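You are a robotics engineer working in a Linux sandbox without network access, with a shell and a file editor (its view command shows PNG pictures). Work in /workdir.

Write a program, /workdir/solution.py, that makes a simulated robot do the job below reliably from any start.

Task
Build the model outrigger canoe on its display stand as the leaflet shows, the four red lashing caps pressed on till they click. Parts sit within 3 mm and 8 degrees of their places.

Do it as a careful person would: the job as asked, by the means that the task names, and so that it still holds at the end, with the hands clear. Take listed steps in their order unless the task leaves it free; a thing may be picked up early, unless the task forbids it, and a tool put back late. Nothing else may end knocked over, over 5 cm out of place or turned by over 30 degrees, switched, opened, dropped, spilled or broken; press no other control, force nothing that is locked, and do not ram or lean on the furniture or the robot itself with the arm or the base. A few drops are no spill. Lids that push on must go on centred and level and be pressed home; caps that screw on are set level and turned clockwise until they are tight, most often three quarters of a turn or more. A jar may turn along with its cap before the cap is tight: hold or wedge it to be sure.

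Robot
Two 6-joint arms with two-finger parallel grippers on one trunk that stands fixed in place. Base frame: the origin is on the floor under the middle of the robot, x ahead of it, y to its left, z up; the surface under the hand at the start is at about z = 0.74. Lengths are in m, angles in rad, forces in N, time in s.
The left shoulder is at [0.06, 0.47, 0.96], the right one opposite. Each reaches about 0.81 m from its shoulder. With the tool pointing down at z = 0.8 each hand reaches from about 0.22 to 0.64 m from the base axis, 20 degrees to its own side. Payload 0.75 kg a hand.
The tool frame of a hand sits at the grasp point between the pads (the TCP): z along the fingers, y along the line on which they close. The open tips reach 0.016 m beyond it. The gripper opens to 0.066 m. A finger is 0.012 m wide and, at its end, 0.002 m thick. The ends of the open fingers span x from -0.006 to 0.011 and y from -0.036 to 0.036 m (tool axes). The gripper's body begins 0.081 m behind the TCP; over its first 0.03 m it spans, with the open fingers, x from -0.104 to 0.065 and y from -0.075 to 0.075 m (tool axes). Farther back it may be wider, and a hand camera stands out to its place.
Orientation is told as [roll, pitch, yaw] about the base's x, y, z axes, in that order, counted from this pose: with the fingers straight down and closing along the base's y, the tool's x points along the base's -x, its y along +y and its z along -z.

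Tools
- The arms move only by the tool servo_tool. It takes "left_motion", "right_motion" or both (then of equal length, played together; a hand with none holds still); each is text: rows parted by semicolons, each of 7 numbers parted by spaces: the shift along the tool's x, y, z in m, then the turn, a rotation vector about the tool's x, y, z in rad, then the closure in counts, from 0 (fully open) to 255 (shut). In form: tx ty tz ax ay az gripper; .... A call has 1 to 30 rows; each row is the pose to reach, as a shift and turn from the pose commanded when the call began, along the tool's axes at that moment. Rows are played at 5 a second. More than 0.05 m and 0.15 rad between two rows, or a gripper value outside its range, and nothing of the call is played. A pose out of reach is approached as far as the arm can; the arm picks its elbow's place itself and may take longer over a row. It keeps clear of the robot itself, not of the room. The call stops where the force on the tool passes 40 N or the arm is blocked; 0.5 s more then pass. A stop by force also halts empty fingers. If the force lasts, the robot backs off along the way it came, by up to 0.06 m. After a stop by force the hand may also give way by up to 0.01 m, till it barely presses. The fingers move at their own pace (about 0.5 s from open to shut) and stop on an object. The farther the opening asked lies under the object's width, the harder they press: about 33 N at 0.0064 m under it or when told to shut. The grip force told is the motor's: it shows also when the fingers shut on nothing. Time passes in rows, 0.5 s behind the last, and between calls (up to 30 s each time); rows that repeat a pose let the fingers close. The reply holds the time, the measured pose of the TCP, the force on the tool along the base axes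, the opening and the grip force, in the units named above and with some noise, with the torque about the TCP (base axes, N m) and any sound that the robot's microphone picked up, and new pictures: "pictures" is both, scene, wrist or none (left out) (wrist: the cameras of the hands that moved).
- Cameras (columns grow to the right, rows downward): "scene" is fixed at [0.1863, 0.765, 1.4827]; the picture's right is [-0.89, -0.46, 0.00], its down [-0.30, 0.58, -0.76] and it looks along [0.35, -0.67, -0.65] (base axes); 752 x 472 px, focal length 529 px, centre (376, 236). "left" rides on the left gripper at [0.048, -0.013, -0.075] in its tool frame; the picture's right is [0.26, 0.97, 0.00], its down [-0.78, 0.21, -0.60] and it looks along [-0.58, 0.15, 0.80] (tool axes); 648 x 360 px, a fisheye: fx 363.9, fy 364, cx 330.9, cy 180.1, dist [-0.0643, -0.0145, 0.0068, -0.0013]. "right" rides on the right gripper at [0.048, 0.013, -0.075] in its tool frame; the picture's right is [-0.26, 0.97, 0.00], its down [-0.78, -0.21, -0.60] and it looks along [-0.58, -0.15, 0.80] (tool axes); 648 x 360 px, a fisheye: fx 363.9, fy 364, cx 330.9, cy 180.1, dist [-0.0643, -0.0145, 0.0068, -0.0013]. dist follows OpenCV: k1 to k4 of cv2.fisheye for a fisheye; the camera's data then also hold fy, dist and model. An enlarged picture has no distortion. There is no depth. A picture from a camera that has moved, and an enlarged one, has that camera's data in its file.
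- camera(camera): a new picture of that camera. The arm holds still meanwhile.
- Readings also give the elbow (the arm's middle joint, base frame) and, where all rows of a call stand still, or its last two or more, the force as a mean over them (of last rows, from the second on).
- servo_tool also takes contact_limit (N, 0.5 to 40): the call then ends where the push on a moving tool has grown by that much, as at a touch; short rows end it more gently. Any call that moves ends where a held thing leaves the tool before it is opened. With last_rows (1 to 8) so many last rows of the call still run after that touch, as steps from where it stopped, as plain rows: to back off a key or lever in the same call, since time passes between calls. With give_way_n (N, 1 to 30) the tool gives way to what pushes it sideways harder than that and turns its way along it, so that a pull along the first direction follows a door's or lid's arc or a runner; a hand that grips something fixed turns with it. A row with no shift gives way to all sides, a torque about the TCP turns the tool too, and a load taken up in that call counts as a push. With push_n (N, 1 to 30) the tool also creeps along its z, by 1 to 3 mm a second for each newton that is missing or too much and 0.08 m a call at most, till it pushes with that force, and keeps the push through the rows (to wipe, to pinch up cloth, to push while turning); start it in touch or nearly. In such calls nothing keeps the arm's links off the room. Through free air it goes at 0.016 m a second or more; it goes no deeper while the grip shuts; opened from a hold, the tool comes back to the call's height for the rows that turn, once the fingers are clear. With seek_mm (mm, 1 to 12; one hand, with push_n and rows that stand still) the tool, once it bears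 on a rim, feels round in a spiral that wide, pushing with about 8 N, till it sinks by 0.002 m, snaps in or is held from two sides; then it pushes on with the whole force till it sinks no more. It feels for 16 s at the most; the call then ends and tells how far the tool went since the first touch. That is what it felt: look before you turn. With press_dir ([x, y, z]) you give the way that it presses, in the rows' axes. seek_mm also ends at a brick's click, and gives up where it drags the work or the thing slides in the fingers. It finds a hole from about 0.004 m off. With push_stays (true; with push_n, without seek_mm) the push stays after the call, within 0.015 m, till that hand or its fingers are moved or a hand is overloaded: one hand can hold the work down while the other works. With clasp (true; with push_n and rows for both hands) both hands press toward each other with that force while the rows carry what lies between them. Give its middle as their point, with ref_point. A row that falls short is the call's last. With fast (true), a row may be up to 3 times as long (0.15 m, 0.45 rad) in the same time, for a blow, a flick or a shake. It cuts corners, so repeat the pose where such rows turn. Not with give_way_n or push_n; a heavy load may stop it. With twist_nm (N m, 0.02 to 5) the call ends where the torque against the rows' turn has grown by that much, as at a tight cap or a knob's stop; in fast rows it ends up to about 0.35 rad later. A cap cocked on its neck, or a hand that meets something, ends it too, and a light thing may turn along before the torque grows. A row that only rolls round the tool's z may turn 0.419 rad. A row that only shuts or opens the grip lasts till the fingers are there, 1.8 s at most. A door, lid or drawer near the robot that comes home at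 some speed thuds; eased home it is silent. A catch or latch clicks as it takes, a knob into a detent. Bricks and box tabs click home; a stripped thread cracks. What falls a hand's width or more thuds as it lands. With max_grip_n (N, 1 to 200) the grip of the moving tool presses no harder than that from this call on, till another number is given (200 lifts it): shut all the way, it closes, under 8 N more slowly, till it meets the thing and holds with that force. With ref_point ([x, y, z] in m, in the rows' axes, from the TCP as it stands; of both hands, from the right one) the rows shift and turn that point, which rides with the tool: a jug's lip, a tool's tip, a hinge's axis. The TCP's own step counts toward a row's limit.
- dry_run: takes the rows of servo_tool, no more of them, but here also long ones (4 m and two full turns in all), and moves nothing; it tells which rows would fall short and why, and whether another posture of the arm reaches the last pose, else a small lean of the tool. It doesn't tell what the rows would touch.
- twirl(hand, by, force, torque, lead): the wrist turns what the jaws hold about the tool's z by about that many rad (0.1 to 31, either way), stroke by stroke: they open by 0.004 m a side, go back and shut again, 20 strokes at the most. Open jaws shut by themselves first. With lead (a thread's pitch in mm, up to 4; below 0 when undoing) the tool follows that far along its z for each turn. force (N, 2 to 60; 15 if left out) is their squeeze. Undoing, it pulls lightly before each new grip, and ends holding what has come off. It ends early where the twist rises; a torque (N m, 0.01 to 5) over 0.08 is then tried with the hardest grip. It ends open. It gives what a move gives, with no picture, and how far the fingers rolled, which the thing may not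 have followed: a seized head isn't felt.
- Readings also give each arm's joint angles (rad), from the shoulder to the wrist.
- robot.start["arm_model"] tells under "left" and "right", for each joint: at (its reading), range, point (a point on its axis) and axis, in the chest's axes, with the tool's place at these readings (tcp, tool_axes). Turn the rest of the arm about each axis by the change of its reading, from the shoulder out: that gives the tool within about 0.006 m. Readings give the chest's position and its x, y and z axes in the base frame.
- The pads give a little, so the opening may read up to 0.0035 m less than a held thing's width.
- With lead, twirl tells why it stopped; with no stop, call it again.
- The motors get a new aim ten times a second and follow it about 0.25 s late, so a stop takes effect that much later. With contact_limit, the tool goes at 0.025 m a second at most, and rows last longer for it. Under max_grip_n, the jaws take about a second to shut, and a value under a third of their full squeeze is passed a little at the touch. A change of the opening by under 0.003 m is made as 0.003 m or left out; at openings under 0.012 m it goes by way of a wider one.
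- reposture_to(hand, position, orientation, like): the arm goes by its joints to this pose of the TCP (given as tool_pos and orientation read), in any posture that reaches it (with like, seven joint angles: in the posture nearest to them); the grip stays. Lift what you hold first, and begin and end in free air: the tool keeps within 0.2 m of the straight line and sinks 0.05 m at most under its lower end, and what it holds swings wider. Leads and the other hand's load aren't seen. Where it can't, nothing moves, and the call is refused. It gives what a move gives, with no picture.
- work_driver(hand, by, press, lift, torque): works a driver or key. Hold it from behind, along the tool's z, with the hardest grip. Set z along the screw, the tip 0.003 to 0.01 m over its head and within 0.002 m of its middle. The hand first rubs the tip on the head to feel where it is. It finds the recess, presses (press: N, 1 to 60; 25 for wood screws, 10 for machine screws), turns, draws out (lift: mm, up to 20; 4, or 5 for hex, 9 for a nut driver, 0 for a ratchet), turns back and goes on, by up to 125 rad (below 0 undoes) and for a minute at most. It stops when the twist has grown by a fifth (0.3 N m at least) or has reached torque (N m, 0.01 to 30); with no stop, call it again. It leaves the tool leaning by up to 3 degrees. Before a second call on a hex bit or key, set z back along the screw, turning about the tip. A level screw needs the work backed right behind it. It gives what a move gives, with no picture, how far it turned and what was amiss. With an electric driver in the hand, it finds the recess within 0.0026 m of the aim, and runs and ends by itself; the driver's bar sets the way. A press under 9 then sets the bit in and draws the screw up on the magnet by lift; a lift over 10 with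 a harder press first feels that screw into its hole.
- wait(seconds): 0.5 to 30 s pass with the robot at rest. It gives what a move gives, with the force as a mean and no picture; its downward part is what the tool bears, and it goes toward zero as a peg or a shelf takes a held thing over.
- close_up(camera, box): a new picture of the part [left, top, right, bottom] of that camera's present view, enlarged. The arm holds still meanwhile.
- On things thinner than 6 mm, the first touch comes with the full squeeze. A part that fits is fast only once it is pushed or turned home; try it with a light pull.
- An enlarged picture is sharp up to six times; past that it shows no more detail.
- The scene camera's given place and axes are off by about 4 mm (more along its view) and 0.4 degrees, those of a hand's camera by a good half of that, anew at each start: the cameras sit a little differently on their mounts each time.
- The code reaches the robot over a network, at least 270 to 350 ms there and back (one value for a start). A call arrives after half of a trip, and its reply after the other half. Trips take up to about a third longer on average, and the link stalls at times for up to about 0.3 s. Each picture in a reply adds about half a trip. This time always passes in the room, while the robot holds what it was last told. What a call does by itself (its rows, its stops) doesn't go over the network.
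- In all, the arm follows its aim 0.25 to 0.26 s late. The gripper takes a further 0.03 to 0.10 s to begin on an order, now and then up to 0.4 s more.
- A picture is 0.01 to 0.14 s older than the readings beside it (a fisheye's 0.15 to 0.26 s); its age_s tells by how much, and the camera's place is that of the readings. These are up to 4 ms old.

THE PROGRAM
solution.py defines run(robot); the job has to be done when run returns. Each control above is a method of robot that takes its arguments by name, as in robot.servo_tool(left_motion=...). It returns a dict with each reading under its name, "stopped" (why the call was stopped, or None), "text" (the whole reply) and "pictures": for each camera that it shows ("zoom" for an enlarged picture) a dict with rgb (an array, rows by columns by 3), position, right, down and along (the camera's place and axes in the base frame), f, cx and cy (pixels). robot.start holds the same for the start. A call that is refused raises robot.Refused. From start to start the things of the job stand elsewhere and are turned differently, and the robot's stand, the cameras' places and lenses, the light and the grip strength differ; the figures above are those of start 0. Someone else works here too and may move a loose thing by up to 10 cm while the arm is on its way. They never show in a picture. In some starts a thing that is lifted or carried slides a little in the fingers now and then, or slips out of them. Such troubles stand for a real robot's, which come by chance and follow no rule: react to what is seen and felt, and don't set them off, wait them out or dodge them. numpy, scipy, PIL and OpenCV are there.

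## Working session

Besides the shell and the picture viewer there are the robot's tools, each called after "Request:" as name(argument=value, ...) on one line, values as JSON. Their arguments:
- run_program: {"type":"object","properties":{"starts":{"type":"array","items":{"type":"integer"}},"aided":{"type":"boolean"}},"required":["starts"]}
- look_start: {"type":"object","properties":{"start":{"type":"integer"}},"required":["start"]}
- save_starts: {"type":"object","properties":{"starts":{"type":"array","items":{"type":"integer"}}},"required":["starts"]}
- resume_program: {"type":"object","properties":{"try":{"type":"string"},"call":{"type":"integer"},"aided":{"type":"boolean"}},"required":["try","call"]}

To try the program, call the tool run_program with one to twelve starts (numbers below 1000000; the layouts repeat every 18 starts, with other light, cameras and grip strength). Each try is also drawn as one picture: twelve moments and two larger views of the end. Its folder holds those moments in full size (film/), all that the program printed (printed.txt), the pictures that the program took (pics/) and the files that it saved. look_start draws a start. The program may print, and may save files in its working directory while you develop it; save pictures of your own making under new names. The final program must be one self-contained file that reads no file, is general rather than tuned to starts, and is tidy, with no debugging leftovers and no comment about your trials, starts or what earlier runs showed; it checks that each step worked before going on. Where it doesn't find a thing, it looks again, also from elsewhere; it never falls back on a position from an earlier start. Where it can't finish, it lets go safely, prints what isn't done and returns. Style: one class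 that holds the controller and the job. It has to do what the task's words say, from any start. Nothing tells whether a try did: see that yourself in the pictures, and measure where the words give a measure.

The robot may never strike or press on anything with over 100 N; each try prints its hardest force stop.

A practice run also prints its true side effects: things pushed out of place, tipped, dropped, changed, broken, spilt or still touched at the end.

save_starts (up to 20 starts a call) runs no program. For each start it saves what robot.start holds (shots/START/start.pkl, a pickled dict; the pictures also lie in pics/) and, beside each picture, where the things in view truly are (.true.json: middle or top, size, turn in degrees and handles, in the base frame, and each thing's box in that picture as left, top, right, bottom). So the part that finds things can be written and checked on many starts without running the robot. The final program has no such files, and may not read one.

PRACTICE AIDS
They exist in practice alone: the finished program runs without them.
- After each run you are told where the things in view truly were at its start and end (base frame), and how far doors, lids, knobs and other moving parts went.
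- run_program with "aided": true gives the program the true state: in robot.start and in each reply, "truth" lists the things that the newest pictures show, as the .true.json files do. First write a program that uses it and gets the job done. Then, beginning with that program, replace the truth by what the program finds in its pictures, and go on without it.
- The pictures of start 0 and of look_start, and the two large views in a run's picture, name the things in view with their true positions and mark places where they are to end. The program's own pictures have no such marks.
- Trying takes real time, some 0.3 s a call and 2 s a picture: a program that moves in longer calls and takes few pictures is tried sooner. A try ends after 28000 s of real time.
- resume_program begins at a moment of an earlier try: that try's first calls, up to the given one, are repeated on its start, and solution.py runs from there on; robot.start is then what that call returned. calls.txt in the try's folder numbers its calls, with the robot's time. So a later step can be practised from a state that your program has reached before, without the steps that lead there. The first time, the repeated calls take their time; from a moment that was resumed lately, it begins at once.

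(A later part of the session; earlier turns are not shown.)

```bash
cd /workdir; cat src/fit.py
```

```text
from seek import *

SUBSETS = [list(joints) for count in range(6) for joints in itertools.combinations((0, 2, 3, 4, 5), count)]
# While the shoulder goes down, the elbow is aimed a little the same way, so that their friction does not add up to a force stop.
ELBOW_ALONG = np.eye(6)[2] * 0.5e-3
# A push of this many newtons or more is given as a short shove, since the robot stops it if it lasts.
FIRM = 26
PUSHES = (6, 9, 12, 15, 18, 21, 24, 28, 32, 37, 42, 48)


class Fit(Seek):
    # -------------------------------------------------------------- fitting a part

    def rel(self, step):
        d = untwist(inverse(self.goal(step)) @ self.pose(step.thing))
        return np.r_[d[:3] * 1e3, np.degrees(d[3:])].round(1)

    def misses(self, step):
        """How far each of a part's joints is from being home."""
        return apply(inverse(self.goal(step)) @ self.pose(step.thing), step.points) - step.points

    def height(self, step):
        return self.misses(step)[:, 2].max()

    def above(self, step, height):
        """The tool's pose that has the held part this high over its place."""
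        return self.goal(step) @ frame(p=Z * height) @ inverse(step.thing.T)

    def watch(self, step, hand, across=()):
        """Brings the other hand's camera to see the joints from another side; gives the way it then looks."""
        other, T = OTHER[hand], self.above(step, 0)
        skin = step.thing.form.skin[cKDTree(step.points).query(step.thing.form.skin)[0] < 0.014]
        points = np.concatenate([*[apply(shifted(self.goal(step), Z * (step.depth + z)), step.points) for z in (0, 0.003, 0.006, 0.01)],
                                 apply(self.pose(step.thing), thinned(skin, 8 * len(step.points)))])
        busy = np.concatenate([self.arm_cloud(hand, self.solve(hand, shifted(T, Z * z)), 0.03, self.load(hand)) for z in (0, 0.05)])
        own = unit(points.mean(0) - (T @ self.arms[hand].camera.T)[:3, 3])
        self.peer(other, points, (0.2, 0.36), busy=busy, across=[own, *across], without=[step.thing])
        return unit(points.mean(0) - self.pose(self.arms[other].camera)[:3, 3])

    def unseen(self, step, hand):
        return self.arms[hand].load is step.thing and self.blind(step, hand, step.thing.T, self.opening(hand))

    def inspect(self, step, hand):
        """Fits a part and those that hold it to both hands' pictures; gives the scores, a row for each picture."""
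        things = [step.thing, *{id(host): host.thing for host in step.hosts}.values()]
        fingers = self.fingers(self.arms[hand]) if self.arms[hand].load else []
        points = np.concatenate([apply(self.pose(step.thing), step.points), apply(shifted(self.goal(step), Z * step.depth), step.points)])
        scores = np.full((2, len(things)), np.nan)
        for row, side, first in zip(scores, (hand, OTHER[hand]), (int(self.unseen(step, hand)), 0)):
            row[first:] = self.look(self.arms[side].camera, things[first:] + fingers, points, 0.035)[:len(things) - first]
        self.note("  insp", *scores.round(2), "rel", self.rel(step))
        return scores

    def make_sure(self, step, hand, thorough=False):
        """Inspects a part, after a search in pictures of the whole of it if that is asked for or the inspection leaves a doubt."""
        if not thorough:
            scores = self.inspect(step, hand)
            if not (scores[:, 0] < FAIR).any():
                return scores
        whole = self.regain(step.thing, [self.arms[side].camera for side in (hand, OTHER[hand])])
        if thorough or whole.any():
            scores = self.inspect(step, hand)
        scores[:, 0] = np.where(whole > GOOD, whole, scores[:, 0])
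        return scores

    def stir(self, step, shift, turn):
        """Allows for the stand and the parts that hold this one having been nudged."""
        self.loosen(self.the("stand"), [0.7 * shift, 0.7 * shift, 0], [0, 0, 0.7 * turn])
        for host in step.hosts:
            self.loosen(host.thing, np.array([0.7, 0.7, 0.3]) * shift, np.array([0.3, 0.3, 0.7]) * turn)

    def hover_turn(self, step, hand):
        """Chooses which way round a symmetric part goes in."""
        thing, points, width = step.thing, self.cloud(), self.arms[hand].grasp.width
        turns = KINDS[thing.kind].turns
        tools = self.goal(step) @ turns @ inverse(thing.T)
        costs = self.awkwardness(hand, tools, width, step.depth + 0.02) + [min(9, self.tightness(hand, T, width, points)) for T in tools]
        if costs.min() >= 9 and self.clearance(hand, self.solve(hand, tools[costs.argmin()]), points, width + 4 * MM) < 0 or np.isinf(costs.min()):
            self.set_aside(hand)
            raise Setback("the %s can't go in as it is held" % thing.kind)
        self.rename(thing, inverse(turns[costs.argmin()]))

    def present(self, step, hand, views):
        """Brings the held part over its place, and has the other hand's camera see it there from so many sides."""
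        rays, good, shown = [], 0, np.nan
        for _ in range(3 + views):
            if not good:
                self.hover_turn(step, hand)
                self.carry(hand, shifted(self.goal(step), Z * (step.depth + 0.02)))
                self.loosen_grip(hand)
                self.stir(step, 0.4, 0.002)
            rays = [*[0.6 * ray for ray in rays], self.watch(step, hand, rays)]
            scores = self.make_sure(step, hand, not good and step.thing.form.radius > LONG)
            if (scores[:, 1:] < POOR).all():
                self.stir(step, 5, 0.03)
                scores = self.make_sure(step, hand)
            if (scores[:, 1:] < POOR).all():
                self.doubt(step.hosts)
                self.lose(self.the("stand"), "the stand is not where it was")
            good = good + 1 if scores[1, 0] > FAIR and not (scores < POOR).any() and angle(self.tool(hand), self.above(step, 0)) < 0.15 else 0
            shown = np.fmax(shown, np.fmax(*scores[:, 1:]))
            if good == views:
                return
        if (shown < POOR).any():
            self.doubt(step.hosts)
            raise Setback("what is to hold the %s is not in its place" % step.kind)
        if not (scores[:, 0] > FAIR).any():
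            self.set_aside(hand)
            raise Setback("the %s can't be made out in the hand" % step.kind)

    @staticmethod
    def doubt(steps):
        """Marks parts that have been put in place as needing another look."""
        for step in steps:
            step.suspect |= step.done and step.kind != "stand"

    def to_go(self, hand, T, point):
        """The twist (at a point of the tool, base axes) that takes the tool to T, and its change per joint."""
        W = self.tool(hand)
        miss = np.r_[apply(T, point) - apply(W, point), untwist(T @ inverse(W))[3:]]
        return miss, adjoint(shifted(W, -apply(W, point))) @ jacobian(hand, self.joints(hand))

    def trim(self, hand, T, point, tilt, spin):
        """Turns as few joints as will do, till a dip by the shoulder alone would take a point of the tool to where it is at T."""
        weights = 1 / np.array([0.5 * MM, 0.5 * MM, 1, tilt, tilt, spin])
        for _ in range(7):
            miss, J = self.to_go(hand, T, point)
            dip = J[:, 1] / J[2, 1]
            miss, J = (miss - dip * miss[2]) * weights, (J - np.outer(dip, J[2])) * weights[:, None]
            ways = np.zeros((len(SUBSETS), 6))
            for way, joints in zip(ways[1:], SUBSETS[1:]):
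                way[joints] = np.linalg.lstsq(J[:, joints], miss, rcond=None)[0]
            costs = ((miss - ways @ J.T) ** 2).sum(1) + 0.35 * (ways != 0) @ ((J * JITTER) ** 2).sum(0) + ((ways / 0.06) ** 2).sum(1)
            if norm(miss) < 1.1 or costs.argmin() == 0:
                break
            self.inch(hand, ways[costs.argmin()])
            if self.to_go(hand, T, point)[0][2] > -1.7 * MM:
                self.slide(hand, shifted(T, Z * 0.0055), 0.05)
        self.note("  trimmed", _, miss.round(1), round(self.to_go(hand, T, point)[0][2] * -1e3, 1))

    def dip(self, hand, T, point):
        arm, q, (miss, J) = self.arms[hand], self.joints(hand), self.to_go(hand, T, point)
        way = np.eye(6)[1] * miss[2] / J[2, 1]
        self.send(hand, [tool_at(hand, q + way - self.lag(arm, q, np.sign(way) + ELBOW_ALONG))])

    def wiggle(self, step, hand, height, radius):
        T, centre = self.above(step, height), apply(self.pose(step.thing), step.points.mean(0))
        sway = 8 * radius * (len(step.points) > 1)
        path = [frame(rotation(Z * sway * math.sin(2.3 * a)), centre + radius * np.array([math.cos(a), math.sin(a), 0])) @ shifted(T, -centre)
                for a in np.arange(9) * np.pi / 4]
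        self.play(hand, [self.solve(hand, W) for W in (*path, T)], 0.05, learn=False)

    def sunk_to(self, step, hand):
        """How high the held part is over its place; beyond the cradles it can tip the boat instead of going in, which only pictures show."""
        memory = self.remember()
        if step.hosts[0].kind == "hull" and abs(step.T[0, 3]) > 0.1:
            hull = step.hosts[0]
            cradle = self.pose(hull.thing) @ frame(p=hull.points[int(step.T[0, 3] > 0)])
            self.loosen(hull.thing, 0.3, [0.004, 0.025, 0.004], cradle)
            self.loosen(step.thing, 0.3, [0.003, 0.008, 0.003], self.pads(hand))
            self.inspect(step, hand)
        height = self.height(step)
        self.restore(memory)
        return height

    def draw_out(self, step, hand):
        """Lifts the held part out of its joints; if it takes along what holds it, it is put back and let go."""
        start, joints = self.tool(hand), apply(self.goal(step), step.points)
        for lift in np.arange(6 * MM, step.depth + 5 * MM - self.height(step), 6 * MM)[:4 * (step.hosts[0].kind != "stand")]:
            self.slide(hand, shifted(start, Z * lift), 0.04, learn=False)
            memory = self.remember()
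            for host, joint in zip(step.hosts, joints):
                self.loosen(host.thing, np.array([0.2, 0.2, 0.6]) * lift / MM, np.array([4, 4, 1]) * lift, frame(p=joint))
            self.inspect(step, hand)
            risen = (apply(self.goal(step), step.points) - joints)[:, 2].max()
            self.restore(memory)
            self.note("  drawn", round(lift * 1e3), round(risen * 1e3, 1))
            if risen > max(3 * MM, 0.4 * lift):
                self.slide(hand, start, 0.03, learn=False)
                self.release(hand, self.the("stand"))
                raise Setback("the %s is fast in its joints" % step.kind)
        self.slide(hand, shifted(self.tool(hand), Z * max(step.depth + 0.014 - self.height(step), 0)), 0.04, learn=False)

    def lower(self, step, hand, radii):
        """Lowers the held part into its joints, circling with these radii where it sticks on their rims; tells whether it got home."""
        aim = min(step.depth, self.height(step)) - 3.5 * MM
        self.dip(hand, self.above(step, aim), apply(step.thing.T, step.points.mean(0)))
        while True:
            height = self.sunk_to(step, hand)
            self.note("  down", round(aim * 1e3, 1), self.rel(step), round(height * 1e3, 1))
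            if height < 1.1 * MM:
                return True
            if height - aim > 2.8 * MM:
                for radius in radii if height > step.depth - 3 * MM else (1, 1.8, 2.6):
                    self.wiggle(step, hand, height - 3 * MM, radius * MM)
                    aim = self.sunk_to(step, hand)
                    self.note("  wiggle", radius, self.rel(step), round(aim * 1e3, 1))
                    if aim < max(height - 1.7 * MM, 1.1 * MM):
                        break
                else:
                    return height < 2 * MM
                if aim < 1.1 * MM:
                    return True
            if aim < -2.4 * MM:
                return height < 2 * MM
            aim = max(aim - 4 * MM, -2.5 * MM)
            self.slide(hand, self.above(step, aim), 0.03, learn=False)

    def insert(self, step, hand, attempt):
        """Aims the held part at its joints and lowers it; tells whether it is home."""
        grasp, heard, wary = self.arms[hand].grasp, self.clicks, attempt < 2
        for height in (0.009, 0.0045):
            self.slide(hand, self.above(step, step.depth + height), 0.05)
        scores = self.make_sure(step, hand)
        if (scores[:, 0] < POOR).all() or wary and (scores[1] < POOR).any():
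            return False
        spin = 0.5 * MM / max(norm(step.points[0] - step.points[-1]) / 2, 0.02)
        self.trim(hand, self.above(step, step.depth - 0.5 * MM), apply(step.thing.T, step.points.mean(0)), 0.015, spin)
        home = self.lower(step, hand, () if wary and norm(grasp.point - step.points.mean(0)) > 0.035 else (1, 1.8, 2.6)[:attempt + 1])
        self.loosen_grip(hand)
        self.stir(step, 0.4, 0.002)
        scores = self.make_sure(step, hand)
        if wary and self.doubtful(step, scores) and self.height(step) < step.depth - 3 * MM and self.clicks == heard:
            self.watch(step, hand, [0.6 * unit(self.middle(step.thing) - self.pose(self.arms[OTHER[hand]].camera)[:3, 3])])
            self.loosen_grip(hand)
            scores = self.make_sure(step, hand, True)
        if 1.6 * MM < self.height(step) < step.depth - 3 * MM:
            home = self.lower(step, hand, ())
        elif self.height(step) > 1.6 * MM:
            home = False
        step.clicked = self.clicks > heard
        return step.clicked or not (wary and self.doubtful(step, scores)) and (home or self.sunk_to(step, hand) < 0.27 * step.depth)

    def doubtful(self, step, scores):
        return (scores[1, 1:] < POOR).all() or norm(self.misses(step)[:, :2], axis=1).max() > 3.2 * MM

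    def fit(self, step, hand):
        """Fits the held part; as long as it doesn't go in, it is lifted and looked at afresh."""
        arm = self.arms[hand]
        for _ in range(3):
            self.present(step, hand, 1 + (step.attempts > 0 or self.unseen(step, hand)))
            step.attempts += 1
            if self.insert(step, hand, step.attempts - 1):
                return
            self.draw_out(step, hand)
            self.stir(step, 1, 0.004)
            self.covariance[arm.wobble_at, arm.wobble_at] += np.diag(WOBBLE) ** 2
        step.failures.append((hand, inverse(step.thing.T)))
        self.doubt(step.hosts)
        raise Setback("the %s did not go in" % step.kind)

    def in_place(self, step):
        """Tells whether a part sits home; one that is down in its joints can't truly be beside them."""
        goal, W, misses = self.goal(step), self.pose(step.thing), self.misses(step)
        turns = KINDS[step.kind].turns
        turned = min(angle(goal @ turn, W) for turn in turns) if len(turns) <= 2 else math.acos(min(1, goal[:3, 2] @ W[:3, 2]))
        return step.clicked or misses[:, 2].max() < 2.4 * MM and norm(misses, axis=1).max() < 4 * MM and turned < 0.125

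    def shows(self, step, hand):
        """Tells whether both hands' pictures show a part that has been left on the stand."""
        joint = frame(p=apply(self.pose(step.thing), step.points.mean(0)))
        self.loosen(step.thing, [0.7, 0.7, 1.5], 0.035 if len(step.points) == 1 else 0.015, joint)
        self.stir(step, 0.4, 0.002)
        return (self.make_sure(step, hand, step.thing.form.radius > LONG and len(step.points) == 1)[:, 0] > FAIR).any()

    def carries(self, step):
        """Tells whether other parts have been put on a step's part."""
        return any(host is step and other.thing and other.thing.parent is self.the("stand") for other in self.steps for host in other.hosts)

    def rock(self):
        """Allows for the canoe as a whole having shifted in its cradles."""
        J, keel = np.zeros((len(self.covariance), 6)), self.goal(self.steps[2])
        for thing in self.things:
            if thing.parent is self.the("stand") and thing.kind != "paddle":
                J[thing.at] = adjoint(inverse(self.pose(thing)) @ keel)
        self.covariance += J @ spread([1.5, 1, 1.5], [0.03, 0.01, 0.015]) @ J.T

    def reconsider(self, step):
        """Takes a close look with the free hands at a part that has been left in its place, from other sides if need be."""
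        points, seen = np.array([self.middle(step.thing), *apply(self.pose(step.thing), step.points)]), []
        low = [0.8 * Z] * (step.kind in BOATS)
        if low and self.carries(step):
            self.rock()
        for _ in range(3):
            rays = []
            for hand in sorted(self.free_hands(), key=lambda hand: norm(SHOULDER[hand] - points[0])):
                self.peer(hand, points, np.add((0.18, 0.34), step.thing.form.radius / 2), across=rays + low, unlike=seen, without=[step.thing])
                rays.append(unit(points[0] - self.pose(self.arms[hand].camera)[:3, 3]))
            if self.shows(step, hand):
                return
            seen = [0.6 * ray for ray in rays]
        self.lose(step.thing, "the %s has left its place" % step.kind, fallen=True)

    def haul(self, hand, T):
        """Takes the tool to T against a light drag, by aiming beyond it; gives how far beyond."""
        beyond = 0 * Z
        for _ in range(6):
            self.slide(hand, shifted(T, beyond), 0.03, learn=False)
            miss = (apply(T, PAD) - apply(self.tool(hand), PAD)) * [1, 1, 0]
            self.note("   haul", (beyond * 1e3).round(1), ((apply(T, PAD) - apply(self.tool(hand), PAD)) * 1e3).round(1))
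            if norm(miss) < 0.7 * MM:
                break
            beyond = np.clip(beyond + 0.7 * miss, -0.01, 0.01)
        return beyond

    def reseat(self, step):
        """Sets the float or the hull back into its cradles with all that is on it, holding it by itself or by one of its caps.

        The float is lifted for that; the hull is slid, since its weight could pull a cap off.
        """
        handles = [other.thing for other in self.steps if other is step or other.kind == "cap" and other.done and other.hosts[0] is step]
        home, options = self.goal(step) @ inverse(self.pose(step.thing)), []
        for thing, hand in itertools.product(handles, HANDS):
            costs, turns = self.stances(thing.kind, self.pose(thing), hand, self.cloud([thing]), 0.01)
            way, best = apply(home, self.middle(thing)) - self.middle(thing), costs.argmin()
            options.append(Record(cost=costs[best] - norm(way) / (2 * MM), thing=thing, hand=hand, way=way, grasp=best, turn=turns[best]))
        hold, memory, clicks = min(options, key=lambda option: option.cost), self.remember(), self.clicks
        self.note("reseat", step.kind, self.rel(step), [(o.thing.kind, o.hand, round(o.cost, 1)) for o in options], (hold.way * 1e3).round(1))
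        if np.isinf(hold.cost):
            raise Setback("no way to take hold of the %s" % step.kind)
        spec, hand, lift = KINDS[hold.thing.kind], hold.hand, max(MM - hold.way[2], 6 * MM * (step.kind == "float"))
        try:
            self.rename(hold.thing, spec.turns[hold.turn])
            self.pick(hold.thing, hand, spec.grasps[hold.grasp])
            T = shifted(self.tool(hand), hold.way)
            for along in np.array([0, 1, -1, 2, -2]) * MM:
                over = shifted(T, self.goal(step)[:3, 0] * along)
                beyond = self.haul(hand, shifted(over, Z * lift))
                self.slide(hand, shifted(over, beyond - Z * 2 * MM), 0.02, learn=False)
                self.note("  set", along, ((apply(self.tool(hand), PAD) - apply(over, PAD)) * 1e3).round(1))
                if (apply(self.tool(hand), PAD) - apply(over, PAD))[2] < 1.5 * MM or self.clicks < clicks:
                    break
        finally:
            self.restore(memory)
            hold.thing.step.clicked &= self.clicks >= clicks
            if self.arms[hand].load:
                self.open_and_leave(hand)

    def face(self, thing, views):
        """Finds which way the tiki looks, from up to so many sides."""
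        yaws, scores, rays = np.radians(np.arange(0, 360, 3)), 0, []
        drawn = ~thing.form.edges[:, 3].any(1)
        marks = Record(**{**vars(thing.form), "edges": thing.form.edges[drawn], "sharp": thing.form.sharp[drawn]})
        for i in range(views):
            middle = self.middle(thing)
            hand = HANDS[int(middle[1] < 0) ^ (i % 2 and abs(middle[1]) < 0.2)]
            self.retire(OTHER[hand])
            if not self.peer(hand, middle + np.outer([-0.01, 0.015], Z), (0.13, 0.26), across=[0.8 * Z], unlike=rays, without=[thing]):
                continue
            camera = self.arms[hand].camera
            rays.append(unit((middle - self.pose(camera)[:3, 3]) * [1, 1, 0]))
            view = self.photograph(camera, apply(self.pose(thing), thing.form.corners))
            self.match(view, [thing])
            T, covers = inverse(self.pose(camera)) @ self.pose(thing), [cover[1:] for cover in self.covers(view) if cover[0] is not thing]
            lines = [outline(view, marks, T @ placed(yaw=yaw), covers, 400) for yaw in yaws]
            gain = view.f * MM / T[2, 3]
            scores = scores + np.array([(closeness(view, line.pixels, line.normals, 1.5 + 0.4 * gain) - 0.35).sum() * 4 / gain for line in lines])
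            self.note("  face", hand, rays[-1], round(scores.max()), scores.argmax() * 3, round(np.roll(scores, -scores.argmax())[8:-8].max()))
            if scores.max() > 20 + max(0, np.roll(scores, -scores.argmax())[8:-8].max()):
                self.rename(thing, placed(yaw=yaws[scores.argmax()]))
                self.loosen(thing, 0.2, [0.003, 0.003, 0.04])
                self.match(view, [thing])
                return True
        return False

    def pressing_poses(self, caps):
        """A pose for each hand on its cap, such that the two keep clear of each other."""
        tops = {hand: apply(self.pose(cap), Z * 0.016) for hand, cap in caps.items()}
        points, pairs = self.cloud(), []
        for cost, T in itertools.islice(self.poke_poses("left", tops["left"], points), 25):
            busy = np.concatenate([self.arm_cloud("left", self.solve("left", shifted(T, Z * z)), 0.03) for z in (-0.01, 0.03)])
            for more, W in itertools.islice(self.poke_poses("right", tops["right"], points), 25):
                if self.clearance("right", self.solve("right", W), busy, 0.02) > 0.025:
                    pairs.append((cost + more, {"left": T, "right": W}))
                    break
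            if len(pairs) > 5:
                break
        if not pairs:
            raise Setback("no room to press the caps")
        return min(pairs, key=lambda pair: pair[0])[1]

    def lean_on(self, hand, q, force, aside=0):
        """Pushes down, and with the force aside, near the posture q, by aiming each joint beyond it as its share of the push demands."""
        arm, shoulder = self.arms[hand], np.eye(6)[1]
        q = np.where(shoulder, np.maximum(self.joints(hand), q), q)
        push = (aside - force * Z) @ self.frames(hand, q)[-1][:3, :3]
        aim = q + jacobian(hand, q + arm.offset).T @ np.r_[push, np.cross(TIP, push)] / STIFFNESS - self.lag(arm, q, shoulder + ELBOW_ALONG)
        self.send(hand, [between(self.aim(hand), tool_at(hand, aim), share) for share in ((0.5, 1, 1) if force < FIRM else (1, 1, 1))])

    def press(self, steps, clicks):
        """Presses the two caps on the hull or on the float till so many clicks have been heard in all.

        While one hand presses, the other bears on its cap just enough to keep the boat from tipping.
        """
        steps = dict(zip(HANDS, sorted(steps, key=lambda step: -self.middle(step.thing)[1])))
        poses = self.pressing_poses({hand: step.thing for hand, step in steps.items()})
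        self.make_room("left", [poses["left"], shifted(poses["left"], Z * 0.03)])
        for hand, step in steps.items():
            arm, T = self.arms[hand], inverse(self.pose(step.thing)) @ poses[hand]
            self.travel(hand, shifted(poses[hand], Z * 0.025), 0)
            for height in (0.01, 0.005):
                self.stir(step, 0.5, 0.002)
                self.look(arm.camera, [step.thing, step.hosts[0].thing, *self.fingers(arm)], self.middle(step.thing), 0.04)
                poses[hand] = self.pose(step.thing) @ T
                self.slide(hand, shifted(poses[hand], Z * height), 0.05)
        for hand in HANDS:
            self.trim(hand, poses[hand], TIP, 0.04, 0.1)
        for hand in HANDS:
            self.dip(hand, poses[hand], TIP)
        touch, heights = {hand: self.joints(hand) for hand in HANDS}, {hand: [self.tool(hand)[2, 3]] for hand in HANDS}

        def bear(hand, force, stiffness=0):
            """A cap that is drawn aside tilts and doesn't click, so the hand pushes back by so many N for each mm that it has drifted."""
            heard, drift = self.clicks, self.to_go(hand, poses[hand], TIP)[0][:3] * [1, 1, 0]
            with contextlib.suppress(Setback):
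                self.lean_on(hand, touch[hand], force, drift * min(stiffness / MM, 0.3 * abs(force) / (norm(drift) + 1e-9)))
            for side in HANDS:
                heights[side] = [*heights[side][-2:], self.tool(side)[2, 3]]
            for _ in range(heard, self.clicks):
                steps[min(HANDS, key=lambda side: (steps[side].clicked, heights[side][-1] - heights[side][0]))].clicked = True
            miss = self.to_go(hand, poses[hand], TIP)[0][:3]
            self.note("  press", hand, force, (miss * -1e3).round(1), self.reading[hand + "_contact_force"])
            if norm([*miss[:2], max(miss[2], 0)]) > 7 * MM:
                raise Setback("the %s hand slid off its cap" % hand)

        try:
            for again, hand in itertools.product((False, True), HANDS):
                for i, force in enumerate(PUSHES):
                    if self.clicks >= clicks or steps[hand].clicked and not again:
                        break
                    if i % 3 == 0 or force > FIRM:
                        bear(OTHER[hand], 3 + 0.3 * min(force, 36))
                    bear(hand, force, (0.6, 1.5)[i % 2])
                    if force > FIRM or steps[hand].clicked and not again:
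                        bear(hand, 7)
        finally:
            for force, hand in itertools.product((3, -3), HANDS):
                self.lean_on(hand, touch[hand], force)
            for hand in HANDS:
                self.slide(hand, shifted(poses[hand], Z * 0.03))
        if self.clicks < clicks:
            raise Setback("a cap has not clicked")
```

```bash
cd /workdir; cat src/job.py
```

```text
from fit import *

# After so many seconds nothing new is begun.
PATIENCE = 5500


class Job(Fit):
    # -------------------------------------------------------------- bringing the stand within reach

    @staticmethod
    def stand_gaps(poses, points, with_hull):
        """For each pose of the stand, the gap between the points and its board, and the hull's place on it if asked."""
        points = points[np.unique((points[:, :2] / 0.006).round(), axis=0, return_index=True)[1], :2]
        local = (points - poses[:, None, :2, 3]) @ poses[:, :2, :2]
        gaps = (np.abs(local) - TOPS["stand"][:2]).max(2)
        if with_hull:
            gaps = np.minimum(gaps, (np.abs(local - [0, 0.055]) - [0.205, 0.022]).max(2))
        return gaps.min(1, initial=1)

    def work_cost(self, poses, points):
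        """How badly the stand would suit the work: it should lie across, near the front, between the arms and with room around it.

        Till the float is on it, the reach to that one's cradles counts most.
        """
        (x, y), first = poses[:, :2, 3].T, self.steps[1]
        cost = (np.maximum(x - self.front, 4 * (self.front - x)) / 0.06 + (y / 0.09) ** 2 + np.arcsin(np.abs(poses[:, 0, 0]).clip(0, 1)) / 0.3
                + np.clip(1 - self.stand_gaps(poses, points, True) / 0.035, 0, 1.3))
        if first.done:
            return cost
        tools = poses[:, None] @ first.T @ KINDS["float"].tools.reshape(-1, 4, 4)
        reach = np.min([self.awkwardness(hand, tools, 0.02, first.depth + 0.02).min(1) for hand in HANDS], 0)
        return 0.5 * cost + np.minimum(1.5 * reach, 6)

    def best_drag(self, hands, without=(), elbow=0):
        """The best way for one of the hands to drag the stand, were these things gone, with its elbow bent by at least so much."""
        stand = self.the("stand")
        W, grasps, solid = self.pose(stand), KINDS["stand"].grasps, self.cloud([stand, *without])
        riders = np.concatenate([solid, *[apply(self.pose(thing), thing.form.skin) for thing in self.things if thing.parent is stand]])
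        turns = (np.pi / 2 - heading(W)) % np.pi - np.array([0, np.pi])
        moves = itertools.product(np.linspace(0, self.front - W[0, 3], 13), (0, 0.02, -0.02, 0.05, -0.05, 0.08, -0.08, 0.12, -0.12, -0.16),
                                  [turn * share for turn in turns if abs(turn) < 1.9 for share in (1, 0.7, 0.35)] + [0])
        paths = np.array([[frame(rotation(Z * turn * share) @ W[:3, :3], W[:3, 3] + np.array([x, y, 0]) * share) for share in np.linspace(0, 1, 9)]
                          for x, y, turn in moves])
        points = solid[norm(solid[:, :2] - W[:2, 3] + [0.1, 0], axis=1) < 0.45]
        gaps = np.array([self.stand_gaps(paths[:, i], points, self.the("hull").parent is stand) for i in range(9)]).T
        costs = self.work_cost(paths[:, -1], points) + np.maximum(0, 0.5 - gaps[:, 2:].min(1) / 0.04)
        starts = {hand: self.stances("stand", W, hand, riders, 0.01)[0] for hand in hands}
        for i in np.argsort(costs):
            if (gaps[i] >= np.minimum(gaps[i, 0] - MM + 0.002 * np.arange(9), 0.007)).all():
                tools, options = paths[i, [0, 2, 5, 8], None] @ KINDS["stand"].tools[:, 0], []
                for hand in hands:
                    usable = np.nonzero(np.isfinite(starts[hand]) & (self.solve(hand, tools)[..., 2] > elbow).all(0))[0]
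                    options += zip(starts[hand][usable] + self.awkwardness(hand, tools[1:, usable], WIDEST, 0.01).max(0), itertools.repeat(hand), usable)
                for cost, hand, j in sorted(options)[:3]:
                    if np.isfinite(cost + sum(self.tightness(hand, T, grasps[j].width, solid) for T in tools[1:, j])):
                        return Record(cost=costs[i], path=paths[i], hand=hand, grasp=grasps[j], effort=cost)
        return Record(cost=np.inf, path=W[None], effort=0)

    def drag(self, path, hand, grasp):
        stand = self.the("stand")
        riders = [thing for thing in self.things if thing.parent is stand]
        self.make_room(hand, path[::4] @ grasp.T)
        self.doubt(thing.step for thing in riders)
        for thing in riders:
            self.loosen(thing, [2, 0.5, 2], 0.015, self.pose(thing))
        self.pick(stand, hand, grasp)
        self.play(hand, [self.solve(hand, shifted(W, Z * (self.pose(stand)[2, 3] - W[2, 3])) @ inverse(stand.T)) for W in path[1:]], 0.06, learn=False)
        pivot, self.drags = frame(p=apply(self.tool(hand), PAD)), self.drags + 1
        self.release(hand, None)
        self.lay(stand, 3, 0.08, pivot)
        self.peer(hand, apply(self.pose(stand), np.array([[0.06, 0, 0.04], [-0.06, 0, 0.04]])), (0.26, 0.36), across=[0.5 * X, 0.5 * Y])
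        if not self.look(self.arms[hand].camera, [stand, *riders[:2]])[0] > FAIR:
            self.lose(stand, "the stand is not where it was dragged")

    def clear_way(self, without=()):
        """Parks the small parts that keep the stand from a good place, as far as there is room for them."""
        stuck, board = [], self.the("stand").form.skin[::4]
        for _ in range(6):
            loose = [thing for thing in self.loose() if thing.kind not in BOATS and not any(thing is other for other in stuck)
                     and self.pose(thing)[2, 3] < TABLE + 0.015 and self.ground(self.pose(thing)[:3, 3]) == TABLE]
            best = self.best_drag(HANDS, [*without, *loose])
            if not best.cost + 0.7 < self.best_drag(HANDS, without).cost:
                return
            clouds = [apply(self.pose(thing), thing.form.skin) for thing in loose]
            gaps = [min(self.stand_gaps(best.path, points, False).min(), self.stand_gaps(best.path[-1:], points, True)[0] - 0.012) for points in clouds]
            blocks = [thing for i in np.argsort(gaps) for thing in [loose[i]] if gaps[i] < 0.008 and np.isfinite(self.access(thing)[0])]
            if not blocks:
                return
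            keep_out = np.concatenate([*[apply(W, board * 1.1) for W in best.path], apply(best.path[-1], board * [1.55, 1.2, 1])])
            if len(self.free_spots(blocks[0], self.cloud(blocks[:1]), keep_out)[0]) < 10:
                stuck.append(blocks[0])
            else:
                self.park(blocks[0], keep_out)

    def empty_hands(self, but=None):
        for hand, arm in self.arms.items():
            if arm.load and arm.load is not but:
                self.set_aside(hand)

    def make_lane(self, without=()):
        """Clears the stand's way as well as can be done, and leaves the hands empty."""
        def attempt():
            self.empty_hands()
            self.clear_way(without)

        self.try_to(attempt, tries=3)
        self.recover()
        self.empty_hands()

    def bring_stand(self, good_enough=lambda: False):
        """Drags the stand toward the robot, as far as there is room or till it is good enough; each further drag has to promise more."""
        stand = self.the("stand")
        for _ in range(5):
            self.recheck()
            if good_enough():
                return
            worth = self.work_cost(self.pose(stand)[None], self.cloud([stand]))[0] - 0.45 - 0.25 * max(0, self.drags - 4)
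            for elbow in (STRETCHED + 0.02, STRETCHED - 0.03, 0):
                best = self.best_drag(self.free_hands(), elbow=elbow)
                self.note("drag %.2f -> %.2f at %.2f" % (worth, best.cost, elbow))
                if best.cost < worth:
                    break
            else:
                return
            self.drag(best.path, best.hand, best.grasp)

    def hold_up(self, step):
        """Takes the float or the hull out of the stand's way, with the hand that is not needed for dragging."""
        stand, thing, finish = self.the("stand"), step.thing, {}
        for hand in HANDS:
            best = self.best_drag([OTHER[hand]], [thing])
            here, stand.T = stand.T, best.path[-1]
            finish[hand] = np.minimum(self.finishing(step, thing)[hand], 3 + self.leverage(step)) + 2 * min(best.cost, 20) + 0.3 * best.effort
            stand.T = here
        self.retire(self.fetch(thing, finish, 0))

    def make_way(self, step):
        """Brings the cradles for the float or the hull within easy reach."""
        def cost():
            return min(costs.min() for costs in self.finishing(step, step.thing).values())

        if step.kind == "float":
            self.bring_stand(lambda: cost() < 1.5)
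            if cost() > 2.2 and step.thing.parent is None:
                self.hold_up(step)
                self.bring_stand(lambda: cost() < 1)
        else:
            if step.thing.parent is None:
                self.make_lane([step.thing])
                self.hold_up(step)
            self.bring_stand()

    def bring_canoe(self):
        """Drags the stand on with the hull and the float on it, if it does not yet suit the work."""
        stand = self.the("stand")
        if self.work_cost(self.pose(stand)[None], self.cloud([stand]))[0] > 0.5:
            self.make_lane()
            self.bring_stand()

    # -------------------------------------------------------------- the job

    def choose(self, step):
        """Takes the loose part of the step's kind that is easiest to get at."""
        loose = [thing for thing in self.things if thing.kind == step.kind and thing.step is None]
        if not any(thing.found for thing in loose):
            self.find_again(loose[0])
        step.thing = min((thing for thing in loose if thing.found), key=lambda thing: self.access(thing)[0])
        step.thing.step = step

    def install(self, step):
        self.recheck()
        if step.thing is None:
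            self.choose(step)
        thing, stand = step.thing, self.the("stand")
        if thing.parent is stand:
            self.reconsider(step)
        elif self.carries(step):
            raise RuntimeError("the %s has come off with other parts on it" % step.kind)
        if thing.parent is not stand or not self.in_place(step):
            self.empty_hands(thing)
            if not self.carries(step):
                self.place(step)
            elif step.kind in BOATS:
                self.reseat(step)
                self.reconsider(step)
        if step.kind == "tiki":
            self.face(thing, 6)
        if not self.in_place(step):
            raise Setback("the %s does not sit right" % step.kind)
        step.done = True

    def place(self, step):
        """Takes a step's part from wherever it is to its place."""
        thing, stand = step.thing, self.the("stand")
        if not thing.found:
            self.find_again(thing)
        if step.kind in BOATS and thing.parent is not stand:
            self.make_way(step)
        if step.kind == "tiki" and thing.parent is None:
            self.face(thing, 3)
        hand = self.fetch(thing, self.finishing(step, thing))
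        self.fit(step, hand)
        self.release(hand, stand)
        if not self.shows(step, hand):
            self.reconsider(step)

    def recheck(self):
        """Looks again at the parts that may have been knocked out of their places, and puts them right."""
        for step in self.steps:
            if step.suspect:
                step.suspect = step.done = False
                self.note("recheck", step.kind)
                self.try_to(self.install, step, tries=6)

    def recover(self):
        """After a setback: finds out what the hands still hold, and looks for what has been lost."""
        for hand, arm in self.arms.items():
            thing = arm.load
            if thing and self.opening(hand) < max(arm.held_at - 0.012, min(0.6 * MM, arm.held_at / 2)):
                arm.load = None
                self.forget(thing, fallen=True)
                self.slide(hand, shifted(self.tool(hand), Z * 0.03))
            elif thing is self.the("stand"):
                self.release(hand, None)
                self.forget(thing)
        for thing in self.things:
            if not thing.found and (thing.seen_at is not None or thing.kind == "stand" and thing.step):
                self.find_again(thing)

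    def persist(self, action, *arguments, tries=7):
        """Does something, recovering from its setbacks."""
        for attempt in range(tries):
            if self.reading["t"] > PATIENCE:
                raise RuntimeError("the job takes too long")
            try:
                if attempt:
                    self.recover()
                return action(*arguments)
            except (Setback, ValueError, LookupError) as setback:
                self.note("SETBACK", repr(setback))
                print("At %.0f s: %s" % (self.reading["t"], setback))
                last = setback
        raise Setback(last)

    def try_to(self, action, *arguments, tries):
        """The same for something that the rest of the job does not depend on."""
        with contextlib.suppress(Setback):
            self.persist(action, *arguments, tries=tries)

    def review(self):
        """Looks the canoe over from several sides, and reopens the steps whose parts are not as they should be."""
        self.doubt(self.steps[1:3])
        self.recheck()
        stand, rays, doubted = self.the("stand"), [], [step for step in self.steps[1:] if step.done and step.kind not in BOATS]
        for hand in 3 * HANDS:
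            if not doubted:
                break
            self.retire(OTHER[hand])
            points = np.array([self.middle(step.thing) for step in doubted])
            size = norm(points - points.mean(0), axis=1).max()
            if self.peer(hand, points, (0.18 + 0.6 * size, 0.28 + 0.6 * size), across=rays):
                camera = self.arms[hand].camera
                rays.append(0.7 * unit(points.mean(0) - self.pose(camera)[:3, 3]))
                self.loosen(stand, [1, 1, 0.1], [0.001, 0.001, 0.004])
                self.look(camera, [stand, self.the("hull"), self.the("float")])
                for step in [step for step in doubted if unit(apply(inverse(self.pose(camera)), self.middle(step.thing))) @ unit([0, -0.15, 1]) > 0.8]:
                    self.loosen(step.thing, 0.5, 0.012 if len(step.points) == 1 else 0.004, self.pose(step.thing))
                    score = self.look(camera, [step.thing, step.hosts[0].thing])[0]
                    self.note("review", step.kind, round(score, 2), self.rel(step))
                    if score > FAIR and self.in_place(step):
                        doubted = [other for other in doubted if other is not step]
        for step in doubted:
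            step.done = False

    def build(self):
        self.persist(self.survey)
        stand, first = self.the("stand"), self.steps[0]
        stand.step, first.thing, first.done = first, stand, True
        self.snap("step0")
        self.carry_on()

    def press_caps(self):
        caps = [step for step in self.steps if step.kind == "cap" and step.done]
        for host in self.steps[2], self.steps[1]:
            pair = [cap for cap in caps if cap.hosts[0] is host]
            clicks = min(len(caps), self.clicks + sum(not cap.clicked for cap in pair))
            if len(pair) == 2 and clicks > self.clicks:
                self.try_to(self.press, pair, clicks, tries=6)

    def carry_on(self):
        stand = self.the("stand")
        for _ in range(3):
            for step in self.steps:
                if not step.done and all(host.thing and host.thing.parent is stand or host.done for host in step.hosts):
                    self.note("-----", [other is step for other in self.steps].index(True), step.kind)
                    self.try_to(self.install, step, tries=3 if step.thing and step.thing.parent is stand else 8 + 4 * (step.kind in BOATS))
                    if step.kind == "hull" and step.done:
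                        self.try_to(self.bring_canoe, tries=3)
                    if step.kind == "cap":
                        self.press_caps()
                    self.snap("step%d" % [other is step for other in self.steps].index(True))
            self.press_caps()
            self.try_to(self.review, tries=3)
            if all(step.done for step in self.steps) and self.clicks >= 4:
                return

    def let_down(self, hand):
        """Lowers what a hand holds till it bears on something, and lets go of it there."""
        with contextlib.suppress(Setback):
            self.slide(hand, self.grounded(hand, self.tool(hand)), learn=False, contact_limit=8)
        self.release(hand, None)

    def finish(self):
        """Puts down what the hands still hold, takes them clear and tells what is left to do."""
        for hand, arm in self.arms.items():
            for action in (self.set_aside, self.set_aside, self.let_down, self.retire, self.retire):
                if arm.load or action == self.retire:
                    with contextlib.suppress(Setback):
                        action(hand)
        undone = [step.kind for step in self.steps if not step.done] + ["click of a cap"] * max(0, 4 - self.clicks)
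        print("Not done: " + ", ".join(undone) if undone else "The canoe is built.")


def run(robot):
    job = Job(robot)
    try:
        job.build()
    except (Setback, RuntimeError) as reason:
        print(reason)
    finally:
        job.finish()
```

```bash
cd /workdir; cat src/body.py; cat src/kit.py
```

```text
from sight import *

# ------------------------------------------------------------------ the gripper

FINGERS = {side: finger_shape(side) for side in (-1, 1)}
PAD = np.array([3.5, 0, 11]) * MM
TIP = PAD + Z * 0.005
WIDEST = 0.066
CLOSURES = ([0, 0.0099, 0.019, 0.035, 0.05, WIDEST], [255, 220, 180, 120, 60, 0])
STIFFNESS = np.array([43, 265, 227, 10.4, 37, 10.4])
WOBBLE = np.array([1.5, 2, 2, 3, 3, 3]) * 1e-3
# Friction leaves each joint this far from its aim (rad), after turning backward and forward.
LAG = np.array([[3.8, 52, 11.5, 2.6, 4.7, 4.5], [-3.1, 2.5, -1, -3.6, -5.2, -3.2]]) * 1e-3
# A joint that moves at all ends up about this far from where it should.
JITTER = np.array([1.3, 2.5, 2.5, 2.2, 2.8, 2.5]) * 1e-3


def gripper_body(hand):
    """The rail, wrist, motor and camera."""
    y = -13 * SIDE[hand]
    return [box(-23, 23, -79, 79, -109, -74), box(-37, 32, -34, 34, -225, -100), box(-110, -37, -26, 26, -149, -97), box(23, 69, y - 15, y + 15, -99, -72)]


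JAWS = [*[loft([oblong(-2, 9, 0, s * 2, 16), oblong(-32, 32, s * 5, s * 28, -62)]) for s in (-1, 1)],
        *[box(-32, 32, s * 5, s * 28, -80, -62) for s in (-1, 1)]]
BODY = {hand: shape(*gripper_body(hand)) for hand in HANDS}
GRIPPER = {hand: shape(*JAWS, *gripper_body(hand)) for hand in HANDS}
GRIPPER_SIDES = np.array([-1, 1, -1, 1, 0, 0, 0, 0])
GRIPPER_SLACK = np.array([0, 0, 2, 2, 4, 4, 4, 3]) * MM
LIMBS = {1: shape(box(-30, 85, -55, 55, -30, 325)), 2: shape(box(-28, 28, -42, 42, -25, 300))}


def gripper_gap(hand, points, opening):
    """The least gap between the gripper and points in the tool's frame."""
    near = points[(np.abs(points - [-0.02, 0, -0.1]) < [0.125, 0.115, 0.155]).all(1)]
    if not len(near):
        return 0.03
    planes = GRIPPER[hand].planes[:, :6]
    reach = planes[..., 3] - planes[..., 1] * GRIPPER_SIDES[:, None] * opening / 2 - GRIPPER_SLACK[:, None]
    return (planes[..., :3].reshape(-1, 3) @ near.T + reach.reshape(-1, 1)).reshape(-1, 6, len(near)).max(1).min()


def gripper_points(hand, opening, step=1):
    """Points on the gripper's surface, in the tool's frame."""
    return np.concatenate([BODY[hand].skin[::6 * step**2], *[form.skin[::step] + Y * side * opening / 2 for side, form in FINGERS.items()]])


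def tip_height(T, opening):
    """How high the lowest corner of the fingertips is."""
    x, y, z, height = np.moveaxis(T[..., 2, :], -1, 0)
    return height + z * 0.016 + np.minimum(x * -0.002, x * 0.009) - np.abs(y) * (opening / 2 + 0.002)


def headroom(T, corners):
    """How far points that ride on T (one pose or many) are from the table, and from the bench and the feet of the arms."""
    x, z = (T[..., i, :3] @ corners.T + T[..., i, 3:] for i in (0, 2))
    return np.minimum(z - TABLE, np.minimum(np.maximum(x - 0.18, z - 0.835), np.maximum(x - 0.13, z - 1.02))).min(-1)


def spread_for(width):
    """The opening with which the fingers go around something of this width."""
    return np.minimum(WIDEST, width + 13 * MM)


def raised(T, width):
    """A grasp's pose, moved up a little where the fingertips would touch the table."""
    return shifted(T, np.clip(TABLE + 1.5 * MM - tip_height(T, spread_for(width)), 0, 5 * MM)[..., None] * Z)


def skewed(T, width, askew):
    """A grasp's pose turned about the vertical, and the width it has to span: the fingers turn the part as they close."""
    R, pad = rotation(Z * askew), T[..., :3, :3] @ PAD + T[..., :3, 3]
    return shifted(frame(R) @ T, pad - pad @ R.T), width / math.cos(askew) + 0.022 * abs(math.tan(askew))
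from body import *

# ------------------------------------------------------------------ the kit


def site(point, closing, up, width, most=120, turns=1, spins=False):
    """The grasps at a point of a part: the pads close along closing, and the tool leans from -up about that line.

    A part that is held by a round shaft spins easily in the fingers.
    """
    grasps = []
    for lean, flip, turn in itertools.product(np.radians(np.arange(-most, most + 1, 12)), (1, -1), range(turns)):
        spin = rotation(up * np.pi * turn / turns)
        y, z = spin @ unit(np.array(closing)) * flip, spin @ rotation(unit(np.array(closing)) * lean) @ -up
        R = np.c_[np.cross(y, z), y, z]
        grasps.append(Record(T=frame(R, np.array(point) * MM - R @ PAD), point=np.array(point) * MM, width=width * MM, spins=spins))
    return grasps


def edgewise(point, closing, width):
    """The grasps on the edges of a flat part, which are the only ones while it lies on a face."""
    return [grasp for side in (-1, 1) for grasp in site(point, closing, side * Y, width, 60)]


def rest(form, weight_at, down):
    """The pose on a table, with its weight over the origin, of a shape that lies on the face its weight bears on along down."""
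    faces = ConvexHull(form.corners).equations
    heights = -faces[:, :3] @ weight_at - faces[:, 3]
    face = np.argmax(faces[:, :3] @ down / heights)
    R = swing(faces[face, :3], -Z)
    return frame(R, Z * heights[face] - R @ weight_at)


def kind(form, turns, weight_at, downs, *sites):
    """A kind of part: its shape, the turns about z that leave it alike, its centre of mass, how it can lie and its grasps."""
    grasps = [grasp for grasps in sites for grasp in grasps
              if min(gripper_gap(hand, apply(inverse(grasp.T), form.skin), grasp.width + 6 * MM) for hand in HANDS) > 0]
    turns, weight_at = np.array([placed(yaw=2 * np.pi * i / turns) for i in range(turns)]), np.array(weight_at) * MM
    return Record(form=form, turns=turns, weight_at=weight_at, grasps=grasps, rests=[rest(form, weight_at, down) for down in downs],
                  gaps={}, tools=np.array([turns @ grasp.T for grasp in grasps]), widths=np.array([[grasp.width] for grasp in grasps]))


def sail_sites(top, heights):
    widths = np.interp([*heights, 37], [15, top], [10.8, 5.6])
    return [site((0, 0, z), Y, Z, width, turns=4 if z == 37 else 1, spins=True) for z, width in zip([*heights, 37], widths)]


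KINDS = {
    "stand": kind(stand_shape(), 1, (0, 0, 7), [-Z], *[site((s * x, y, 24), Y, Z, width, 48) for s in (-1, 1) for x, y, width in ((50, -61, 37), (60, 55, 56.4))]),
    "float": kind(float_shape(), 2, (0, 0, 11), [-Z, Y], *[site((x, 0, 9), Y, Z, 20.6, 72) for x in (0, 24)]),
    "hull": kind(hull_shape(), 2, (0, 0, 20), [-Z, Y], *[site((x, 0, 25), Y, Z, 45.5, 60) for x in (0, 23)]),
    "seat": kind(seat_shape(), 2, (0, 0, 12), [-Z, X, Z], *[site((0, y, 14), X, Z, 14, 180) for y in (0, 20.5)], site((0, 0, 16.5), Y, Z, 51.8, 180)),
    "boom": kind(boom_shape(), 2, (0, 0, 4.5), [-Z, X, unit(Z + X * 0.9)], *[site((0, y, 6), X, Z, 14.2, 180) for y in (0, 28, 52)]),
    "cap": kind(cap_shape(), 24, (0, 0, 7.3), [-Z, Z, X], site((0, 0, 9.5), Y, Z, 15.6, 180)),
    "platform": kind(platform_shape(), 2, (0, 0, 4), [-Z, unit(Z + Y * 0.4)], *[site((x, 0, 6), Y, Z, 46, 72) for x in (0, 20, 60)]),
    "tiki": kind(tiki_shape(), 1, (0, 0, 24), [-Z, X, Y, -X, -Y], site((0, 0, 35), Y, Z, 21.6, 96, 8), site((0, 0, 9), Y, Z, 20.2, 120, 2)),
    "drum": kind(drum_shape(), 24, (0, 0, 16), [-Z, Z, X], site((0, 0, 19), Y, Z, 24.4, 180)),
    "prow": kind(prow_shape(), 1, (-20, 0, 9), [Y, -Y, -Z], *[site((x, 0, z), Y, Z, 11.6) for x, z in ((-6, 8), (-28, 12), (-52, 22))],
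                 edgewise((-24, 0, 10.5), (0.27, 0, 0.96), 13.5), edgewise((-42, 0, 16), (0.45, 0, 0.89), 11.5)),
    "stern": kind(stern_shape(), 1, (15, 0, 26), [Y, -Y], *[site((x, 0, z), Y, Z, 11.6) for x, z in ((8, 14), (20, 36), (26, 62))],
                  edgewise((21, 0, 38), (0.96, 0, -0.27), 17)),
    "paddle": kind(paddle_shape(), 2, (0, 0, 70), [Y], site((0, 0, 88), Y, Z, 4.2), site((0, 0, 50), Y, Z, 6.4, turns=4, spins=True)),
    "large_sail": kind(large_sail_shape(), 1, (25, 0, 125), [Y, -Y], *sail_sites(230, (75, 125, 195))),
    "small_sail": kind(small_sail_shape(), 1, (17, 0, 100), [Y, -Y], *sail_sites(170, (72, 102, 137))),
    "paddle_rack": kind(paddle_rack_shape(), 2, (0, 0, 2), [-Z]),
    "post_rack": kind(post_rack_shape(), 2, (0, 0, 2), [-Z]),
    "sail_rack": kind(sail_rack_shape(), 2, (0, 0, 2), [-Z]),
    "rail": kind(rail_shape(), 2, (0, 0, 2), [-Z]),
}


# The flat tops that a part may lie on: half their length, half their width and their height.
TOPS = {"stand": np.array([150, 87.5, 12]) * MM, "rail": np.array([4.7, 61.2, 4.4]) * MM,
        **{name: KINDS[name].form.corners.max(0) for name in KINDS if name.endswith("rack")}}
# The parts that come in racks: the rack, how far from its middle the slots are, how high the part's origin is and how it leans.
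SLOTS = {"large_sail": ("sail_rack", 66, 4, 0.05), "small_sail": ("sail_rack", 66, 4, 0.05), "paddle": ("paddle_rack", 40.3, 4, 0),
         "stern": ("post_rack", 75, 19.3, 0.035), "prow": ("post_rack", 75, 19.3, -0.06)}
# The order in which things are looked for: large ones first, so that they can't be taken for small ones.
KIT = ("stand", "hull", "float", "post_rack", "sail_rack", "paddle_rack", "large_sail", "small_sail", "stern", "paddle", "paddle", "platform",
       "boom", "boom", "rail", "prow", "drum", "tiki", "seat", "seat", "seat", "cap", "cap", "cap", "cap")
LARGE = KIT.index("stern")
# The parts that lie in the stand's cradles.
BOATS = ("float", "hull")


def leaflet():
    """The steps in the leaflet's order.

    Each has a part's place on the stand (mm), how deep the part goes in, and its joints: the step that holds it there
    and the point of the part that first engages.
    """
    steps = []

    def step(name, place, depth, *joints):
        steps.append(Record(kind=name, T=placed(*place), depth=depth * MM, thing=None, done=False, suspect=False, clicked=False, attempts=0, failures=[],
                            hosts=[host for host, _ in joints], points=np.array([point for _, point in joints]) * MM))
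        return steps[-1]

    keel, foot, hull_y, float_y = 21.3, (0, 0, 0), 54.75, -61.25
    deck, middle = keel + 39.6, (hull_y + float_y) / 2
    stand = step("stand", (0, 0, 0), 0)
    outrigger = step("float", (0, float_y, keel), 12, (stand, (-50, 0, 0)), (stand, (50, 0, 0)))
    hull = step("hull", (0, hull_y, keel), 12, (stand, (-60, 0, 0)), (stand, (60, 0, 0)))
    for x in (46, 0, -46):
        step("seat", (x, hull_y, deck - 13.2), 13.2, (hull, foot))
    booms = [step("boom", (x, middle, deck), 19.4, (hull, (0, 58, 0)), (outrigger, (0, -58, 0))) for x in (85, -85)]
    for host, x in itertools.product((hull, outrigger), (85, -85)):
        step("cap", (x, host.T[1, 3] / MM, deck + 10.7), 8.7, (host, foot))
    platform = step("platform", (0, middle, deck + 9.8), 9.2, (booms[0], (85, 0, 0)), (booms[1], (-85, 0, 0)))
    step("tiki", (-36, middle, deck + 18.8), 10, (platform, foot))
    step("drum", (36, middle, deck + 18.8), 10, (platform, foot))
    step("prow", (-178, hull_y, deck), 15.2, (hull, (0, 0, -15.2)))
    step("stern", (178, hull_y, deck), 15.2, (hull, (0, 0, -15.2)))
    for x in (128.3, -128.3):
        step("paddle", (x, -5.3, 14), 16.3, (stand, foot))
    step("large_sail", (-128, hull_y, deck - 14), 14, (hull, foot))
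    step("small_sail", (128, hull_y, deck - 14), 14, (hull, foot))
    return steps
```

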